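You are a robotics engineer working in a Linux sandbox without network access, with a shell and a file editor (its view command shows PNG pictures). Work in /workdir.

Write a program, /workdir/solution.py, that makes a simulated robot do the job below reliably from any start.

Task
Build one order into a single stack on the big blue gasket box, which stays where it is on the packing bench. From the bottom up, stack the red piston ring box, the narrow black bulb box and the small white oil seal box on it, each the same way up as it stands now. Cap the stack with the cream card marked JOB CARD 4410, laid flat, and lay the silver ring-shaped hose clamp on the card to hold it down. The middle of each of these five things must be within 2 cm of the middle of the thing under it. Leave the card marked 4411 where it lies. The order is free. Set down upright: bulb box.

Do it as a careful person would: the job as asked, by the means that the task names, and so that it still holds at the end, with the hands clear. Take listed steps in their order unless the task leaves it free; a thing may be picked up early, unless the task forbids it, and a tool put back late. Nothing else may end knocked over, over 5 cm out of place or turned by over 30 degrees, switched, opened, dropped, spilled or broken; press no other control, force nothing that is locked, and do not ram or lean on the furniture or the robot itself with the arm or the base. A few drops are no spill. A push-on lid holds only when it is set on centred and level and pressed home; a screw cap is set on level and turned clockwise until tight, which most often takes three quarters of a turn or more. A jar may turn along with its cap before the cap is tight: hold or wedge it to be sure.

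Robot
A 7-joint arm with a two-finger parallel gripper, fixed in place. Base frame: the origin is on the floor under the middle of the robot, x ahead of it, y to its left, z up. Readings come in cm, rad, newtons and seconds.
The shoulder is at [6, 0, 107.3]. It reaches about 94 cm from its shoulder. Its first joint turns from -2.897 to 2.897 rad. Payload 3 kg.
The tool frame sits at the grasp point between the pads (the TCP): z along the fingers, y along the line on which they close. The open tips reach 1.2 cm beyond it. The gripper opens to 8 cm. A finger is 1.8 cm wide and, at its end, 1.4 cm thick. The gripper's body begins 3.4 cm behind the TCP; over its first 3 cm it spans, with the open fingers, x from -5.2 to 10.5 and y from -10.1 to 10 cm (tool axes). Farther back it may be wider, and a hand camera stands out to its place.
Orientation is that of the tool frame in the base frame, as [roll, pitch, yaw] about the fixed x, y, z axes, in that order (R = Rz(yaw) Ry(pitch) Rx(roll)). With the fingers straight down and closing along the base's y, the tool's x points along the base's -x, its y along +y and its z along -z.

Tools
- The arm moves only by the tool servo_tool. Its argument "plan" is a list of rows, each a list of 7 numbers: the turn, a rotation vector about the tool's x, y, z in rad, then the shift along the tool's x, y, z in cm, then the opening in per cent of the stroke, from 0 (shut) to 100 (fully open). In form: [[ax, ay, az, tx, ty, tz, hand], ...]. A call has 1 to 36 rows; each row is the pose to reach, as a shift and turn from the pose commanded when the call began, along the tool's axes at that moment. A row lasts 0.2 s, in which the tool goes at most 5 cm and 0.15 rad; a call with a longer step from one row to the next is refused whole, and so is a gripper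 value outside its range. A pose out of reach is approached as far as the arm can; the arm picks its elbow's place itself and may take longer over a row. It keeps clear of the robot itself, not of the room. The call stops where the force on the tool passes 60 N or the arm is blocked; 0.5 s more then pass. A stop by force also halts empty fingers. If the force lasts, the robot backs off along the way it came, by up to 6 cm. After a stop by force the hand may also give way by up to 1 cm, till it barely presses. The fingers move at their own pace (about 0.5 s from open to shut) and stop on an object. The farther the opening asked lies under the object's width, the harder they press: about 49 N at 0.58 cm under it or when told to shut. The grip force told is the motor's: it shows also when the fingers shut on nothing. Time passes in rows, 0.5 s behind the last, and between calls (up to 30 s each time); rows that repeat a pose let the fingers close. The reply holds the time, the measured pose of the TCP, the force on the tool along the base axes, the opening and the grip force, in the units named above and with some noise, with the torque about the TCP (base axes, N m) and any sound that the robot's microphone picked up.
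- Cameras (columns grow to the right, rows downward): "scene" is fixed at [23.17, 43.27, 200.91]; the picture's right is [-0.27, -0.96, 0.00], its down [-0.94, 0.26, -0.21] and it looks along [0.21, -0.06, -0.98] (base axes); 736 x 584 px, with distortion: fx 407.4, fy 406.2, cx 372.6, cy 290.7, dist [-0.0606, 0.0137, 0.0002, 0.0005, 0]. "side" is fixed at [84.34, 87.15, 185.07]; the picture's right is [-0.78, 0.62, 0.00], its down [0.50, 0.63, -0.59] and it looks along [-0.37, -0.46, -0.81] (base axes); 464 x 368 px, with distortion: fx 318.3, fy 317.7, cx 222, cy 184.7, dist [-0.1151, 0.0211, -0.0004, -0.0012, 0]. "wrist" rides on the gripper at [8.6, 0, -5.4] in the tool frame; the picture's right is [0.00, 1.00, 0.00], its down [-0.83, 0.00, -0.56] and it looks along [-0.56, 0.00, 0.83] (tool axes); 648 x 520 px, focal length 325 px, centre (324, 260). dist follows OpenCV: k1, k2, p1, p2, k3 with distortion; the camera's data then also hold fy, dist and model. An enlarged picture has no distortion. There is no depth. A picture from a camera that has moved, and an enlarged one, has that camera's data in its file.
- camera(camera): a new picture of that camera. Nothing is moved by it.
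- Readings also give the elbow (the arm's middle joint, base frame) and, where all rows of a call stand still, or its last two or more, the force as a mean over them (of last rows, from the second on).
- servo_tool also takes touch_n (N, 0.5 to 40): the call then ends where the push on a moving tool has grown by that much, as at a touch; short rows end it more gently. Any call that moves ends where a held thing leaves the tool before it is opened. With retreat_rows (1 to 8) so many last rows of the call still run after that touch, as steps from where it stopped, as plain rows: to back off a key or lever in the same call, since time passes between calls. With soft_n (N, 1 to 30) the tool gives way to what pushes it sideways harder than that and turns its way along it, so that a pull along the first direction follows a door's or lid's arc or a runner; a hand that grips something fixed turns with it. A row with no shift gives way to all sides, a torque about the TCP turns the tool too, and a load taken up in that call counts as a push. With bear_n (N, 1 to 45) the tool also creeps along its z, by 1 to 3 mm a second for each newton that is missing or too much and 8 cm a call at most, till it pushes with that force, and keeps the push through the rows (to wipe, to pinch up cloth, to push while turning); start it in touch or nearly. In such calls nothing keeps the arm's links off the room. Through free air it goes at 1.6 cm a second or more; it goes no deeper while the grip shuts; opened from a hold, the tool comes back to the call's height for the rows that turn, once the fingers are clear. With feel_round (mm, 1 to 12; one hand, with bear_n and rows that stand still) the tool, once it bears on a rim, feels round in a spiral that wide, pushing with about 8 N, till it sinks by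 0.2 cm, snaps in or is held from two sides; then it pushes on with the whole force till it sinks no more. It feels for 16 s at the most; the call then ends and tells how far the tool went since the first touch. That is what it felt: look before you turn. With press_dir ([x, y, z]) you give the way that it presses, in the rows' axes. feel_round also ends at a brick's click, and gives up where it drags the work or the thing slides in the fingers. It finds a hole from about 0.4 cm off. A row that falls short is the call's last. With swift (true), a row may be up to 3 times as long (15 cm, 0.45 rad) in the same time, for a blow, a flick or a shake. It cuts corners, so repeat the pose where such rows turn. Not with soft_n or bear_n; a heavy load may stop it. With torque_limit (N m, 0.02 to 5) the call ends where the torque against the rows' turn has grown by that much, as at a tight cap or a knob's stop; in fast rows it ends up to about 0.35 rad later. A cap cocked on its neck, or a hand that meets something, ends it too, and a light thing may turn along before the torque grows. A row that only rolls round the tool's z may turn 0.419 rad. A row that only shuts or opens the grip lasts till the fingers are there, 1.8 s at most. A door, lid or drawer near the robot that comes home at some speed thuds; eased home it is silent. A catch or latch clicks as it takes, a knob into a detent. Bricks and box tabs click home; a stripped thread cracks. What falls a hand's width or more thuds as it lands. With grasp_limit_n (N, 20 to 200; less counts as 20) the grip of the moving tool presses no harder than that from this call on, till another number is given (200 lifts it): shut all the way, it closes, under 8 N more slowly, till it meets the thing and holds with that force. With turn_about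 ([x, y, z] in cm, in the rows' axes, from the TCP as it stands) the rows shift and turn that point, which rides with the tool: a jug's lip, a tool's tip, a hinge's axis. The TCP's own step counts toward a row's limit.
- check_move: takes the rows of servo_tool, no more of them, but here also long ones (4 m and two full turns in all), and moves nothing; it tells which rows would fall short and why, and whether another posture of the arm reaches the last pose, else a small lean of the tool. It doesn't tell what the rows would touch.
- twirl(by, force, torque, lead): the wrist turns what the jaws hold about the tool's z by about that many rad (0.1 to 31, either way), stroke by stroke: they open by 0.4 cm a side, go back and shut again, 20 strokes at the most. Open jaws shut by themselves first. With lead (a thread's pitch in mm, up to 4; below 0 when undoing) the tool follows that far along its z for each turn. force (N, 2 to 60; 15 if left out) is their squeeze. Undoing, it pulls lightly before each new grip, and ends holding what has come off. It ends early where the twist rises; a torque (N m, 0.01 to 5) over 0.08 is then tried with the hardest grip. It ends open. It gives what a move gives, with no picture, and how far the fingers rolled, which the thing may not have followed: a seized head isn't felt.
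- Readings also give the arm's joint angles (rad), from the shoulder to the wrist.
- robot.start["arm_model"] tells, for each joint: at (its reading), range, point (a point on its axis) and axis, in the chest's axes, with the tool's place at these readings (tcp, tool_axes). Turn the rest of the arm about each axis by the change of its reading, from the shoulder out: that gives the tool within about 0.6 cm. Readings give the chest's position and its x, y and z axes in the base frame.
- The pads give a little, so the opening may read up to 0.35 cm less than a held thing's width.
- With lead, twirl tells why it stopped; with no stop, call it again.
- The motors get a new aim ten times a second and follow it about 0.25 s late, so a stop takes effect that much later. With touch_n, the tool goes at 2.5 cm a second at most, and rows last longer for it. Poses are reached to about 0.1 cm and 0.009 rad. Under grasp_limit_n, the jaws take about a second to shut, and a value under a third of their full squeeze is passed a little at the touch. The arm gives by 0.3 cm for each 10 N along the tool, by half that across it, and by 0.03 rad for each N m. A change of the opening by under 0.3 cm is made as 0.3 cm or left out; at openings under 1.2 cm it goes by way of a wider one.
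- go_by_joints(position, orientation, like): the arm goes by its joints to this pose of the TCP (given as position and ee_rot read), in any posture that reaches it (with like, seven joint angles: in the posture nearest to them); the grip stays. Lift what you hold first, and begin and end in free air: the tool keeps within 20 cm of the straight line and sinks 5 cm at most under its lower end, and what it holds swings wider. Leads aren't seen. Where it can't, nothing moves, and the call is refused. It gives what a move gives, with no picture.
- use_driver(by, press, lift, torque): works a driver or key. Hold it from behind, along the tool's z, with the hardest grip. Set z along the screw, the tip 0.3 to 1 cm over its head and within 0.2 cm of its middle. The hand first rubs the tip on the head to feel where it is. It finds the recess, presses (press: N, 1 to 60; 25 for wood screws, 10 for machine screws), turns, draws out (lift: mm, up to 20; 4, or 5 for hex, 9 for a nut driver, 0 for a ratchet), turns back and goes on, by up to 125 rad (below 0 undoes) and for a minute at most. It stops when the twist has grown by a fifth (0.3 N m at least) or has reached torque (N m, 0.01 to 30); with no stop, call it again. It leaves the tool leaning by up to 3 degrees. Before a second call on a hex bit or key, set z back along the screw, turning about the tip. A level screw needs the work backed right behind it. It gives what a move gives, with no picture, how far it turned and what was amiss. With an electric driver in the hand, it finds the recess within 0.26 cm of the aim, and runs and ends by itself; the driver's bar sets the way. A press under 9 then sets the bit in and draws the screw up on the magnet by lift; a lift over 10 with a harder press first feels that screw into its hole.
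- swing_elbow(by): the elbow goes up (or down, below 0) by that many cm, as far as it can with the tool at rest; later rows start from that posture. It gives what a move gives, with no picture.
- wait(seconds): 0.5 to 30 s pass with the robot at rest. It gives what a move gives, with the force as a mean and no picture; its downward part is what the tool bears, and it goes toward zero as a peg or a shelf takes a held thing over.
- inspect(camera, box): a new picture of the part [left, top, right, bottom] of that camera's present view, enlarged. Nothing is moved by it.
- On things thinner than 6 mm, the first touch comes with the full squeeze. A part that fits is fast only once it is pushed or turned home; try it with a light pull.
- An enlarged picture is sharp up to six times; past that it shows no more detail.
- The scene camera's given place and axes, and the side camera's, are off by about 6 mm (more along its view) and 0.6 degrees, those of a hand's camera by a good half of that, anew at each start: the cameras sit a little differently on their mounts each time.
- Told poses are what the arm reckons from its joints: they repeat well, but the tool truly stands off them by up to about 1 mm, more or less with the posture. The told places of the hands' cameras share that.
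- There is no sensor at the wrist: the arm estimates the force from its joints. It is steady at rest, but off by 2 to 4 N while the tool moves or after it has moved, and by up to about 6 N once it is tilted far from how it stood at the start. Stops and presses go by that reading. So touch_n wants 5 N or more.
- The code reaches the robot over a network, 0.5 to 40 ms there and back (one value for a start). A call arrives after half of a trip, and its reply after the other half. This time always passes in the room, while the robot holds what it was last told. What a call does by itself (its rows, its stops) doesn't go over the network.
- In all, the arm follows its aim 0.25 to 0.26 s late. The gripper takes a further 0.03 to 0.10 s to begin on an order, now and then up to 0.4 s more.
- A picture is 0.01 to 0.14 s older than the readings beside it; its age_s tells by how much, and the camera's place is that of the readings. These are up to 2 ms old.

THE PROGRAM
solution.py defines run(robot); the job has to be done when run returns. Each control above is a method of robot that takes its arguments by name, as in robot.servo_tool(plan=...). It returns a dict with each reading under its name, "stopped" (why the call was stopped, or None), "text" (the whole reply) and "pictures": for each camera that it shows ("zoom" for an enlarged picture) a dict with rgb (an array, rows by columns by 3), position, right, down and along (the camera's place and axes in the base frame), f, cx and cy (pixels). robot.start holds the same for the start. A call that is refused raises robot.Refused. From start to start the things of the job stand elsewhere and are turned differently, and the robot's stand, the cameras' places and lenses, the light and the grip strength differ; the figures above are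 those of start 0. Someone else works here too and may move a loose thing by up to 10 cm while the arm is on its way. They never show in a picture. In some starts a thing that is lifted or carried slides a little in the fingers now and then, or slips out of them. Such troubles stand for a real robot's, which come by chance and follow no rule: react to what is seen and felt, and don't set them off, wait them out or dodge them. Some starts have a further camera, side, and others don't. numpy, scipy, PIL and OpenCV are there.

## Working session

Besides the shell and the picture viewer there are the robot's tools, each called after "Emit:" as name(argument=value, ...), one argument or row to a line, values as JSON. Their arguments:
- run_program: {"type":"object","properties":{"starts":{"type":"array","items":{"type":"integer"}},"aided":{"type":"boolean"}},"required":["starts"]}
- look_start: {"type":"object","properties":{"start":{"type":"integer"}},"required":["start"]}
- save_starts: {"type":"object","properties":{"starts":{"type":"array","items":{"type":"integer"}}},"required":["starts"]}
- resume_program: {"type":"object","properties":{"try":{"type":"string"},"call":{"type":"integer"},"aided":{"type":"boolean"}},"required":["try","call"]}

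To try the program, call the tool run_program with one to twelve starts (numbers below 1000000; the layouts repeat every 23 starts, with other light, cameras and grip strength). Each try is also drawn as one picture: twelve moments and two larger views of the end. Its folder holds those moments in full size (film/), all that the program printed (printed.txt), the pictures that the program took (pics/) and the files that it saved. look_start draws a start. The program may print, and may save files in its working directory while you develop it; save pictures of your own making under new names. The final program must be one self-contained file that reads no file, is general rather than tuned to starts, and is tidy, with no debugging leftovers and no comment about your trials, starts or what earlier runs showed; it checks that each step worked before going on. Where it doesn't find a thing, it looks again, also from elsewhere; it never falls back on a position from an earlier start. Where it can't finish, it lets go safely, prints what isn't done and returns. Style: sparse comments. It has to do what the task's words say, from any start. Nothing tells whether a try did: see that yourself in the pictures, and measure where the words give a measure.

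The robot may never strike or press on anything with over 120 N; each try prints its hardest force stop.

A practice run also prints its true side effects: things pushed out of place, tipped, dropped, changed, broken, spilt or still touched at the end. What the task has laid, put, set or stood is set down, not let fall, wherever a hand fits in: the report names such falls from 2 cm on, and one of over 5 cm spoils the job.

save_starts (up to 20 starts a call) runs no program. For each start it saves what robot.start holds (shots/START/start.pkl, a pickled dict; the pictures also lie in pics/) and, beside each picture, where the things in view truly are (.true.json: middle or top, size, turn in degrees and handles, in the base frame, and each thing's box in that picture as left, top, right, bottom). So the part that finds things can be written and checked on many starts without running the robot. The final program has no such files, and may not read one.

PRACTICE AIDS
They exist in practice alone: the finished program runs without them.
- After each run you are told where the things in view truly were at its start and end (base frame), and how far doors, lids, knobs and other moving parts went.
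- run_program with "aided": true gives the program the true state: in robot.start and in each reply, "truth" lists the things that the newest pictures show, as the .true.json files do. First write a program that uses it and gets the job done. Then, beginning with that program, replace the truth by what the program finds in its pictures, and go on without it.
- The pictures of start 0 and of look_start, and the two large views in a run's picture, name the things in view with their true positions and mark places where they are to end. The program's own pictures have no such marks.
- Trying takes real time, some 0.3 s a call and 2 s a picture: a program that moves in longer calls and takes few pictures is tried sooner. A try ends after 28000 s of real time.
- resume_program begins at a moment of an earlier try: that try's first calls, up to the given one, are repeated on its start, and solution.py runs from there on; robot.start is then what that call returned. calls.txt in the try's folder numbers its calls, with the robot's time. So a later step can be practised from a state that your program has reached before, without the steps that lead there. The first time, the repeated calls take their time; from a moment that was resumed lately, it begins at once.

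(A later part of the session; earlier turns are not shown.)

```bash
cd /workdir && ls -la src dev && wc -l src/*
```

```text
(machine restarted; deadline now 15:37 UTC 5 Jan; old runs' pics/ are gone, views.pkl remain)
bulb data (ask:width/N): 3.94:3.95/2, 3.91:3.95/2.5, 3.88:3.95/3.6, 3.84:CRACK; other test ask 3.9:3.88/9.4. phase shuffling by long strokes unreliable.
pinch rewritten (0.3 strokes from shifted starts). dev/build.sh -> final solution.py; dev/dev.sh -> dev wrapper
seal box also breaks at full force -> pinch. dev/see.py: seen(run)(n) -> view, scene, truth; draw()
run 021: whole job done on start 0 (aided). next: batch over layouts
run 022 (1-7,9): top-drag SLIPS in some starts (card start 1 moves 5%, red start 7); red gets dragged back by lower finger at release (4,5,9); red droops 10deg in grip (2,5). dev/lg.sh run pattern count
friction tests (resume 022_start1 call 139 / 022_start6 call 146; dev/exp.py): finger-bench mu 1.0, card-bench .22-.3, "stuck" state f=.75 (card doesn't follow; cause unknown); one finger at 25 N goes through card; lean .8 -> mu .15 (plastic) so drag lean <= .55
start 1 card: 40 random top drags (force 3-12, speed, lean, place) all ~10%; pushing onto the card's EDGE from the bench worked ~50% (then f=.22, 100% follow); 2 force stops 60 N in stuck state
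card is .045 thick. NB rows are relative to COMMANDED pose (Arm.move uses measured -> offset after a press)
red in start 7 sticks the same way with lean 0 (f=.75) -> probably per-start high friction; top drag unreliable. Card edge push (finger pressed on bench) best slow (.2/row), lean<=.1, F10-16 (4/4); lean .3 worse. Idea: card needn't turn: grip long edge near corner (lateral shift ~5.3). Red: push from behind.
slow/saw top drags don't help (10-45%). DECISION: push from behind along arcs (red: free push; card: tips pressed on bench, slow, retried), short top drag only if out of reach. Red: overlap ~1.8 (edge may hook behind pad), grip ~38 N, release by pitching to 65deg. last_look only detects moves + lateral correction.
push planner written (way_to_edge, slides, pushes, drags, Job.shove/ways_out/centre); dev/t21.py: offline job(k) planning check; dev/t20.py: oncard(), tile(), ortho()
dev:
total 160
drwxr-xr-x 3 agent agent  4096 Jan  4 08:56 .
drwxr-xr-x 9 agent agent  4096 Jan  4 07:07 ..
drwxr-xr-x 2 agent agent  4096 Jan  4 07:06 __pycache__
-rwxr-xr-x 1 agent agent   275 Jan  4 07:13 build.sh
-rw-r--r-- 1 agent agent  1485 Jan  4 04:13 collect.py
-rwxr-xr-x 1 agent agent    84 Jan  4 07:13 dev.sh
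-rw-r--r-- 1 agent agent   488 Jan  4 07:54 exp.py
-rw-r--r-- 1 agent agent 10676 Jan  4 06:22 jaw.pkl
-rw-r--r-- 1 agent agent 24957 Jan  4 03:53 lay.pkl
-rwxr-xr-x 1 agent agent   286 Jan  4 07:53 lg.sh
-rw-r--r-- 1 agent agent  5552 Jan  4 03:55 lib.py
-rw-r--r-- 1 agent agent  1103 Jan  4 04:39 load.py
-rw-r--r-- 1 agent agent   503 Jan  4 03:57 mont.py
-rw-r--r-- 1 agent agent  1142 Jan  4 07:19 see.py
-rw-r--r-- 1 agent agent  1160 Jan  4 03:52 t1.py
-rw-r--r-- 1 agent agent   569 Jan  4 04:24 t10.py
-rw-r--r-- 1 agent agent  2401 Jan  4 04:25 t11.py
-rw-r--r-- 1 agent agent  1128 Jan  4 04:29 t12.py
-rw-r--r-- 1 agent agent  1278 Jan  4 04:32 t13.py
-rw-r--r-- 1 agent agent  1061 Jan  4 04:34 t14.py
-rw-r--r-- 1 agent agent   906 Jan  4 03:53 t2.py
-rw-r--r-- 1 agent agent   805 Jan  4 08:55 t20.py
-rw-r--r-- 1 agent agent  1633 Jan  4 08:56 t21.py
-rw-r--r-- 1 agent agent   638 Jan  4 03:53 t3.py
-rw-r--r-- 1 agent agent  1105 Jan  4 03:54 t4.py
-rw-r--r-- 1 agent agent   829 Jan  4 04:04 t5.py
-rw-r--r-- 1 agent agent   976 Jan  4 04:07 t6.py
-rw-r--r-- 1 agent agent   550 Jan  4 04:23 t7.py
-rw-r--r-- 1 agent agent   506 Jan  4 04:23 t8.py
-rw-r--r-- 1 agent agent  1283 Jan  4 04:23 t9.py
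-rw-r--r-- 1 agent agent  3900 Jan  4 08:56 wrap.py

src:
total 92
drwxr-xr-x 2 agent agent  4096 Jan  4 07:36 .
drwxr-xr-x 9 agent agent  4096 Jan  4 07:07 ..
-rw-r--r-- 1 agent agent  5839 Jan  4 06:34 01_geometry.py
-rw-r--r-- 1 agent agent  9660 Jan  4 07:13 02_arm.py
-rw-r--r-- 1 agent agent  6545 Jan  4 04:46 03_camera.py
-rw-r--r-- 1 agent agent 13096 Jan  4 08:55 04_finders.py
-rw-r--r-- 1 agent agent  7168 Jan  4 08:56 05_scene.py
-rw-r--r-- 1 agent agent  9963 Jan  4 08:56 06_plans.py
-rw-r--r-- 1 agent agent 16733 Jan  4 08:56 07_job.py
  170 src/01_geometry.py
  201 src/02_arm.py
  129 src/03_camera.py
  232 src/04_finders.py
  136 src/05_scene.py
  168 src/06_plans.py
  338 src/07_job.py
 1374 total
```

```bash
cd /workdir && cat src/01_geometry.py src/02_arm.py src/03_camera.py
```

```text
"""Stacks one order on the gasket box.

The piston ring box and the job card don't fit between the jaws where they lie: they are slid
part way over the bench's edge and taken by their faces. The rest is taken from above.
Lengths are in cm, angles in rad; poses are 4 x 4 matrices in the base frame.
"""
import itertools

import cv2
import numpy as np
from scipy.optimize import least_squares
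from scipy.spatial.transform import Rotation

BLUE, RED, BULB, SEAL = "gasket box", "piston ring box", "bulb box", "oil seal box"
CARD, OTHER_CARD, CLAMP, CARTON = "job card 4410", "job card 4411", "hose clamp", "carton"
STACK = (BLUE, RED, BULB, SEAL, CARD, CLAMP)
SIZES = {BLUE: (20, 14, 3.5), RED: (10, 10, 3), BULB: (5, 4, 8), SEAL: (7, 7, 3),
         CARD: (12.7, 7.6, 0.05), OTHER_CARD: (12.7, 7.6, 0.05), CLAMP: (3.9, 3.9, 1.2),
         CARTON: (22, 30, 13)}

UP = np.array([0.0, 0.0, 1.0])
STROKE = 8.0
TIP = 1.2               # the fingertips' reach beyond the TCP
FINGER = 1.45           # a fingertip's thickness


class Setback(Exception):
    """A step didn't work out; it may be tried again after a new look."""


# ---------------------------------------------------------------- geometry

def unit(v):
    return v / np.maximum(np.linalg.norm(v, axis=-1, keepdims=True), 1e-9)


def heading(angle):
    return np.stack([np.cos(angle), np.sin(angle), np.zeros_like(angle, float)], -1)


def azimuth(v):
    return np.arctan2(v[..., 1], v[..., 0])


def wrap(angle, period=2 * np.pi):
    return (angle + period / 2) % period - period / 2


def ramp(x, low, high):
    return np.clip((x - low) / (high - low), 0, 1)


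def spin(vector):
    return Rotation.from_rotvec(vector).as_matrix()


def pose(position, rotation=np.eye(3)):
    position, rotation = np.asarray(position, float), np.asarray(rotation, float)
    T = np.zeros(np.broadcast_shapes(position.shape[:-1], rotation.shape[:-2]) + (4, 4))
    T[..., :3, :3], T[..., :3, 3], T[..., 3, 3] = rotation, position, 1
    return T


def flat(position, yaw):
    return pose(position, spin(np.multiply.outer(yaw, UP)))


def shifted(T, by):
    return pose(T[..., :3, 3] + by, T[..., :3, :3])


def carry_points(T, points):
    return points @ np.swapaxes(T[..., :3, :3], -1, -2) + T[..., None, :3, 3]


def axes(z, x):
    return np.stack([x, np.cross(z, x), z], -1)


def fingers_down(side, lean=0.0):
    """The hand camera is on the side with that azimuth, and the fingers lean toward it."""
    h = heading(side)
    return axes(h * np.sin(lean) - UP * np.cos(lean), h * np.cos(lean) + UP * np.sin(lean))


def fingers_level(toward, side, dip=0.0):
    """One finger lies over the other; the camera is on the left (side 1) or right (-1)."""
    return axes(heading(toward) * np.cos(dip) - UP * np.sin(dip), heading(toward + side * np.pi / 2))


def gap(a, b):
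    """Shift and turn from pose a to pose b, along a's axes."""
    d = np.linalg.inv(a) @ b
    return d[:3, 3], Rotation.from_matrix(d[:3, :3]).as_rotvec()


def route(poses, step, turn):
    """Poses at short steps along the straight legs from each of these to the next."""
    out = [poses[0]]
    for a, b in zip(poses, poses[1:]):
        d, w = gap(a, b)
        n = max(1, int(np.ceil(max(np.linalg.norm(d) / step, np.linalg.norm(w) / turn))))
        s = np.arange(1, n + 1)[:, None] / n
        out.extend(a @ pose(d * s, spin(w * s)))
    return np.array(out)


def grid(*ranges):
    return np.stack(np.meshgrid(*ranges, indexing="ij"), -1).reshape(-1, len(ranges))


class Box:
    def __init__(self, T, size):
        self.T, self.size = T, np.array(size, float)

    middle = property(lambda self: self.T[:3, 3])
    yaw = property(lambda self: azimuth(self.T[:3, 0]))
    height = property(lambda self: np.abs(self.T[2, :3]) @ self.size)
    top = property(lambda self: self.middle[2] + self.height / 2)
    foot = property(lambda self: self.middle[2] - self.height / 2)

    def local(self, points):
        return (points - self.middle) @ self.T[:3, :3]

    def distance(self, points):
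        d = np.abs(self.local(points)) - self.size / 2
        return np.linalg.norm(np.maximum(d, 0), axis=-1) + np.minimum(d.max(-1), 0)

    def inset(self, points):
        """How far points lie inside the outline, seen along the box's own z."""
        return (self.size[:2] / 2 - np.abs(self.local(points)[..., :2])).min(-1)

    def hides(self, eye, points, margin=0.25):
        start = self.local(eye)
        ray = self.local(points) - start + 1e-9
        half = self.size / 2 + [margin, margin, 0]
        a, b = (-half - start) / ray, (half - start) / ray
        enter, leave = np.minimum(a, b).max(-1), np.maximum(a, b).min(-1)
        return (enter < leave) & (enter > 0) & (enter < 0.995)

    def frame_points(self, step=1.5):
        """Points along the twelve edges, in the box's own frame."""
        p = grid(*[np.linspace(-s / 2, s / 2, int(s / step) + 2) for s in self.size])
        return p[np.isclose(np.abs(p), self.size / 2).sum(1) >= 2]


class Bench:
    """Depth runs inward from the front edge, and side along it, to the left."""

    def __init__(self, facing, edge, z):
        self.facing, self.edge, self.z = facing, edge, z

    inward = property(lambda self: heading(self.facing))
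    left = property(lambda self: heading(self.facing + np.pi / 2))

    def at(self, depth, side, height=0.0):
        outer = np.multiply.outer
        return outer(depth + self.edge, self.inward) + outer(side, self.left) + outer(self.z + height, UP)

    def depth(self, points):
        return points @ self.inward - self.edge

    def side(self, points):
        return points @ self.left

    def block(self, depth, top):
        """All that lies behind that depth and under that height."""
        return Box(flat(self.at(depth + 50, 0, top - 50), self.facing), (100, 400, 100))


# ---------------------------------------------------------------- the arm

def hand_balls(width):
    """Balls (x, y, z, radius) that fill the hand, in the tool frame."""
    y = width / 2
    finger = [(x, y + dy, z, 0.2) for x in (-0.7, 0.7) for dy in (0.2, 1.25) for z in (-0.8, 1.0)]
    finger += [(0, y + 0.75, 0.2, 0.7), (0, y + 1.5, -1.9, 0.8), (0, y + 1.9, -3.0, 0.9)]
    balls = finger + [(x, -dy, z, r) for x, dy, z, r in finger]
    balls += [(x, dy, -4.4, 1.0) for x in (-1.2, 1.2) for dy in np.linspace(-9.2, 9.2, 11)]
    balls += [(0, dy, z, r) for z, r in ((-6.8, 2.6), (-9.8, 3.2)) for dy in np.linspace(-7.8, 7.8, 7)]
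    balls += [(-4, dy, z, 1.3) for dy in (-0.8, 0.8) for z in (-5.0, -8.0)]
    balls += [(9, 0, -6.2, 2.4), (6, 0, -8.3, 1.2), (0, -5.5, -14, 3.8), (0, 8, -12, 2)]
    balls += [(0, 0, z, 5.0) for z in (-15, -19, -23)]
    return np.array(balls)


def room(points, radii, boxes):
    """The least clearance between balls (the last axis but one) and boxes."""
    return np.min([(box.distance(points) - radii).min(-1) for box in boxes], 0)


def hand_room(poses, width, boxes):
    balls = hand_balls(width)
    return room(carry_points(poses, balls[:, :3]), balls[:, 3], boxes)


class Kinematics:
    def __init__(self, start):
        model = start["arm_model"]
        chest = pose(start["chest position"], np.transpose(start["chest axes"]))
        self.at = np.array(model["at"])
        self.low, self.high = np.transpose(model["range"])
        self.low[3] = 0.55                  # short of the stretched elbow
        self.points = carry_points(chest, np.array(model["point"]))
        self.axes = unit(np.array(model["axis"]) @ chest[:3, :3].T)
        self.cross = np.array([np.cross(np.eye(3), a) for a in self.axes])
        self.tool = chest @ pose(model["tcp"], np.transpose(model["tool_axes"]))
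        self.shoulder = self.points[0]

    def forward(self, q):
        """Tool poses, and the joints' points and axes, for rows of joint angles."""
        R, t, points, directions = np.tile(np.eye(3), (len(q), 1, 1)), 0, [], []
        for point, axis, K, angle in zip(self.points, self.axes, self.cross, (q - self.at).T):
            points.append(R @ point + t)
            directions.append(R @ axis)
            angle = angle[:, None, None]
            R = R @ (np.eye(3) + np.sin(angle) * K + (1 - np.cos(angle)) * (K @ K))
            t = points[-1] - R @ point
        return pose(t, R) @ self.tool, np.stack(points, 1), np.stack(directions, 1)

    def _offset(self, q):
        return (2 * q - self.low - self.high) / (self.high - self.low)

    def solve(self, goals, q, rounds, ease=0.1):
        """Joint angles near q for these poses, and whether they reach them."""
        for k in range(rounds):
            T, points, directions = self.forward(q)
            turn = Rotation.from_matrix(goals[..., :3, :3] @ T[:, :3, :3].transpose(0, 2, 1))
            error = np.c_[(goals[..., :3, 3] - T[:, :3, 3]) / 30, turn.as_rotvec()]
            Jt = np.concatenate([np.cross(directions, T[:, None, :3, 3] - points) / 30, directions], 2)
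            J = Jt.transpose(0, 2, 1)
            pull = -ease * self._offset(q)[..., None] ** 5 * (k < rounds - 3)
            dq = (Jt @ np.linalg.solve(J @ Jt + 1e-3 * np.eye(6), error[..., None] - J @ pull) + pull)[..., 0]
            q = np.clip(q + dq / np.maximum(1, 2 * np.abs(dq).max(1, keepdims=True)), self.low, self.high)
        return q, np.linalg.norm(error, axis=1) < 0.005

    def strain(self, q, boxes):
        """The cost of postures: joints near their stops, a low elbow, links near the boxes."""
        joints = self.forward(q)[1]
        elbow, wrist = joints[:, 3], joints[:, 4]
        links = elbow[:, None] + (wrist - elbow)[:, None] * np.linspace(0, 1, 7)[:, None]
        clear = room(links, 8.0, boxes)
        cost = 3 * (self._offset(q) ** 12).sum(1) + ramp(elbow[:, 2] - self.shoulder[2], 22, 0)
        cost += ramp(q[:, 1], 0, -1) + ramp(clear, 5, 0)
        return np.where(clear > 0, cost, np.inf)

    def seeds(self, goal):
        toward = azimuth(goal[:3, 3] - self.shoulder)
        bends = (0.0,) if goal[2, 2] < -0.6 else (-1.8, 1.8)
        return [[toward - swing - 0.3 * bend, 0.4, swing, 1.9, bend, 1.2, roll]
                for swing in (-0.5, 0, 0.5) for bend in bends for roll in (-2.7, -0.8, 1.1)]

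    def follow(self, paths, boxes, start=None):
        """For each path of tool poses: the cost of its worst posture, and the posture to begin in."""
        trials = [(i, q) for i, path in enumerate(paths)
                  for q in (self.seeds(path[0]) if start is None else [start])]
        which, q = np.array([i for i, _ in trials]), np.array([q for _, q in trials])
        length = max(len(path) for path in paths)
        padded = np.array([[*path, *[path[-1]] * (length - len(path))] for path in paths])
        worst, first = np.zeros(len(q)), None
        for k in range(length):
            fresh = k == 0 and start is None
            q, reached = self.solve(padded[which, k], q, *((40, 0.1) if fresh else (6, 0.02)))
            first = q if first is None else first
            worst = np.maximum(worst, self.strain(q, boxes))
            keep = reached & np.isfinite(worst)
            which, q, worst, first = which[keep], q[keep], worst[keep], first[keep]
            if not len(q):
                break
        costs, postures = np.full(len(paths), np.inf), np.zeros((len(paths), 7))
        for k in np.argsort(-worst):
            costs[which[k]], postures[which[k]] = worst[k], first[k]
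        return costs, postures

    def choose(self, options, boxes, start=None, near=None):
        """The options (cost, poses, anything) that the arm can follow, best first, with postures."""
        options, found = sorted(options, key=lambda option: option[0]), []
        for k in range(0, len(options), 24):
            batch = options[k:k + 24]
            if found and batch[0][0] + 0.3 > found[0][0]:
                break
            costs, postures = self.follow([route(option[1], 6, 0.25) for option in batch], boxes, start)
            if near is not None:
                costs += 0.05 * np.abs(postures - near).sum(1)
            found += [(option[0] + cost, option[1], option[2], q)
                      for option, cost, q in zip(batch, costs, postures) if np.isfinite(cost)]
            found.sort(key=lambda option: option[0])
        return found


def percent(width):
    return float(np.clip(100 * width / STROKE, 0, 100))


class Arm:
    """The robot's controls, in poses and cm."""

    def __init__(self, robot):
        self.robot, self.reading, self.opening = robot, robot.start, robot.start["width"]

    joints = property(lambda self: np.array(self.reading["joint angles"]))
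    width = property(lambda self: self.reading["width"])
    squeeze = property(lambda self: self.reading["grasp_force"])

    @property
    def pose(self):
        return pose(self.reading["position"], Rotation.from_euler("xyz", self.reading["ee_rot"]).as_matrix())

    def _rows(self, poses):
        here = self.pose
        return [[*w.tolist(), *d.tolist(), percent(self.opening)] for d, w in (gap(here, T) for T in poses)]

    def move(self, *poses, step=3.0, turn=0.12, **options):
        """Goes through the poses; returns why it was stopped on the way, or None."""
        path = route([self.pose, *poses], step, turn)[1:]
        count = min(35, int(2.5 / turn))
        while len(path):
            part, path = path[:count], path[count:]
            rows = self._rows(route([self.pose, *part], 4.9, 0.145)[1:36])
            self.reading = self.robot.servo_tool(plan=rows + rows[-1:], **options)
            if self.reading["stopped"]:
                return self.reading["stopped"]
        return None

    def can_follow(self, *poses):
        rows = self._rows(route([self.pose, *poses], 12, 0.4)[1:37])
        return "would fall short" not in self.robot.check_move(plan=rows)

    def swing(self, T, posture):
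        """Goes by the joints; returns whether it arrived."""
        angles = Rotation.from_matrix(T[:3, :3]).as_euler("xyz")
        try:
            self.reading = self.robot.go_by_joints(position=T[:3, 3].tolist(), orientation=angles.tolist(),
                                                   like=posture.tolist())
        except self.robot.Refused:
            return False
        return self.is_at(T, 1.0)

    def is_at(self, T, within):
        d, w = gap(self.pose, T)
        return np.linalg.norm(d) < within and np.linalg.norm(w) < 0.05

    def jaws(self, width, rows=3, **options):
        self.opening = width
        self.reading = self.robot.servo_tool(plan=[[0] * 6 + [percent(width)]] * rows, **options)

    def pinch(self, width, force):
        """Closes on a light carton of about that width until it feels that force.

        The jaws' shortest stroke, 3 mm, is enough to crush it. So each stroke begins where it
        will end one millimetre further in than the last.
        """
        begin = width + 0.6
        self.jaws(begin + 0.4, grasp_limit_n=20)
        for _ in range(40):
            here = self.width
            if not -0.03 < here - begin < 0.075:
                self.jaws(begin + 0.02 if here - begin > 0.27 else max(begin + 0.32, here + 0.3), rows=2)
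                continue
            self.jaws(here - 0.22)
            begin = here - 0.1
            if self.squeeze > force or self.width < width - 0.5:
                return

    def rest(self):
        self.reading = self.robot.wait(seconds=0.5)

    def picture(self, camera):
        return self.robot.camera(camera=camera)["pictures"][camera]


# ---------------------------------------------------------------- pictures

CAMERA = np.array([8.6, 0.0, -5.4])     # the hand camera's place in the tool frame


class View:
    """A picture in log RGB; what the fingers cover is NaN."""

    def __init__(self, picture, tool=None, width=0.0, mount=np.eye(4)):
        self.told = pose(picture["position"], np.transpose([picture[k] for k in ("right", "down", "along")]))
        self.T, self.wood = self.told @ mount, None
        self.focal = np.array([picture["f"], picture.get("fy", picture["f"])])
        self.centre = np.array([picture["cx"], picture["cy"]]) - 0.5
        self.radial = picture.get("dist", (0, 0))[:2]
        self.image = np.log(picture["rgb"].astype(np.float32) + 12)
        if tool is not None:
            y = width / 2
            for side in (-1, 1):
                tip = grid((-1.1, 1.1), (y - 0.2, y + 1.7), (-0.8, 1.4))
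                root = grid((-1.5, 1.5), (y + 0.3, y + 3.3), (-3.6,))
                self.cover(carry_points(tool, np.r_[tip, root] * [1, side, 1]))
            self.cover(carry_points(tool, grid((-2.3, 2.3), (-10, 10), (-3.3,))))

    eye = property(lambda self: self.T[:3, 3])

    def hull(self, points):
        return cv2.convexHull(np.clip(self.project(points), -4000, 4000).astype(np.int32))

    def cover(self, points):
        cv2.fillConvexPoly(self.image, self.hull(points), (np.nan,) * 3)

    def project(self, points):
        p = (points - self.eye) @ self.T[:3, :3]
        xy = p[..., :2] / np.maximum(p[..., 2:], 0.01)
        r2 = np.minimum((xy ** 2).sum(-1, keepdims=True), 3)
        return xy * (1 + self.radial[0] * r2 + self.radial[1] * r2 ** 2) * self.focal + self.centre

    def pixels(self, where, image=None):
        image = self.image if image is None else image
        count = where.size // 2
        rows = np.resize(np.clip(where, -9, 9999).astype(np.float32), (count // 1024 + 1, 1024, 2))
        values = cv2.remap(image, rows, None, cv2.INTER_LINEAR, borderValue=(np.nan,) * 4)
        return values.reshape(-1, *image.shape[2:])[:count].reshape(where.shape[:-1] + image.shape[2:])

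    def at(self, points, image=None):
        return self.pixels(self.project(points), image)


def mean(values, axis=None, default=0.0):
    """The mean of what isn't NaN."""
    count = np.isfinite(values).sum(axis)
    return np.where(count > 0, np.nansum(values, axis) / np.maximum(count, 1), default)


def peak(values):
    """Where each row has its maximum, to a fraction of a step."""
    k = np.clip(values.argmax(-1), 1, values.shape[-1] - 2)[..., None]
    a, b, c = (np.take_along_axis(values, k + d, -1)[..., 0] for d in (-1, 0, 1))
    return k[..., 0] + np.clip((c - a) / np.maximum(4 * b - 2 * a - 2 * c, 1e-9), -1, 1)


def warmth(colour):
    return colour[..., 0] - colour[..., 2]


def rough_bench(view, shoulder, z):
    """The front edge is the line where wood begins, going outward from the robot."""
    image = cv2.blur(warmth(view.image), (5, 5))
    depths, sides, best = np.arange(20.0, 85), np.arange(-100.0, 100, 2), (-np.inf, None)
    for facing in np.radians(np.arange(-180, 180, 1.5)):
        bench = Bench(facing, shoulder @ heading(facing), z)
        values = view.at(bench.at(depths[:, None], sides + bench.side(shoulder)), image)
        steps = np.nansum(np.clip(values[4:] - values[:-4], -0.25, 0.25), 1)
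        steps = np.convolve(steps, np.ones(3), "same")
        if steps.max() > best[0]:
            best = steps.max(), Bench(facing, bench.edge + depths[0] + 2 + peak(steps), z)
    return best[1]


def matches(views, bench, reach):
    """Spots of the bench's grain seen in two views: the views' numbers, and the rays in their axes."""
    cell, half = 0.15, 12
    far = half + int(reach / cell)
    sides = [bench.side(view.eye) for view in views]
    origin = np.array([2.0, min(sides) - 25])
    spots = bench.at(np.arange(origin[0], 42, cell)[:, None], np.arange(origin[1], max(sides) + 25, cell))
    maps = [view.at(spots).mean(-1) for view in views]
    usable = [cv2.erode(np.isfinite(m).astype(np.uint8), np.ones((2 * far + 1,) * 2), borderValue=0) for m in maps]
    maps = [np.nan_to_num(m, nan=mean(m)) for m in maps]
    maps = [cv2.GaussianBlur(m, (0, 0), 0.9) - cv2.GaussianBlur(m, (0, 0), 6) for m in maps]
    found = []
    for i, j in itertools.combinations(range(len(views)), 2):
        corners = cv2.goodFeaturesToTrack(np.tanh(maps[i] * 15), 250, 0.01, 12, mask=usable[i] & usable[j], blockSize=9)
        for c, r in ([] if corners is None else corners[:, 0].astype(int)):
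            fit = cv2.matchTemplate(maps[j][r - far:r + far + 1, c - far:c + far + 1],
                                    maps[i][r - half:r + half + 1, c - half:c + half + 1], cv2.TM_CCOEFF_NORMED)
            dr, dc = np.unravel_index(fit.argmax(), fit.shape)
            if fit.max() > 0.75 and 0 < min(dr, dc) and max(dr, dc) < len(fit) - 1:
                shift = np.array([peak(fit[:, dc]), peak(fit[dr])]) - (far - half)
                a, b = spots[r, c], bench.at(*(origin + cell * ([r, c] + shift)))
                found.append((i, j, (a - views[i].eye) @ views[i].T[:3, :3], (b - views[j].eye) @ views[j].T[:3, :3]))
    return [np.array(column) for column in zip(*found)]


def calibrate(views, bench):
    """Finds how the hand camera sits on its mount, and the bench's height; returns the mount."""
    told, x = np.array([view.told for view in views]), np.r_[np.zeros(6), bench.z]

    def misses(x):
        cameras, hits = told @ pose(x[:3], spin(x[3:6])), []
        for T, ray in ((cameras[first], rays), (cameras[second], other_rays)):
            ray = (T[:, :3, :3] @ ray[..., None])[..., 0]
            hits.append(T[:, :2, 3] + ray[:, :2] * ((x[6] - T[:, 2, 3]) / ray[:, 2])[:, None])
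        return hits[0] - hits[1]

    for reach, scales in ((3.5, (1.0, 0.3, 0.1)), (0.6, (0.1, 0.04))):
        found = matches(views, bench, reach)
        if not found:
            raise Setback("the bench's top isn't seen")
        first, second, rays, other_rays = found
        for scale in scales:
            x = least_squares(lambda x: np.r_[misses(x).ravel(), x[:3] * 0.05, x[3:6]], x,
                              loss="cauchy", f_scale=scale, x_scale=[1, 1, 1, .02, .02, .02, 1]).x
        mount, bench.z = pose(x[:3], spin(x[3:6])), x[6]
        for view in views:
            view.T = view.told @ mount
    if (np.linalg.norm(misses(x), axis=1) < 0.1).sum() < 60:
        raise Setback("the views of the bench don't agree")
    return mount
```

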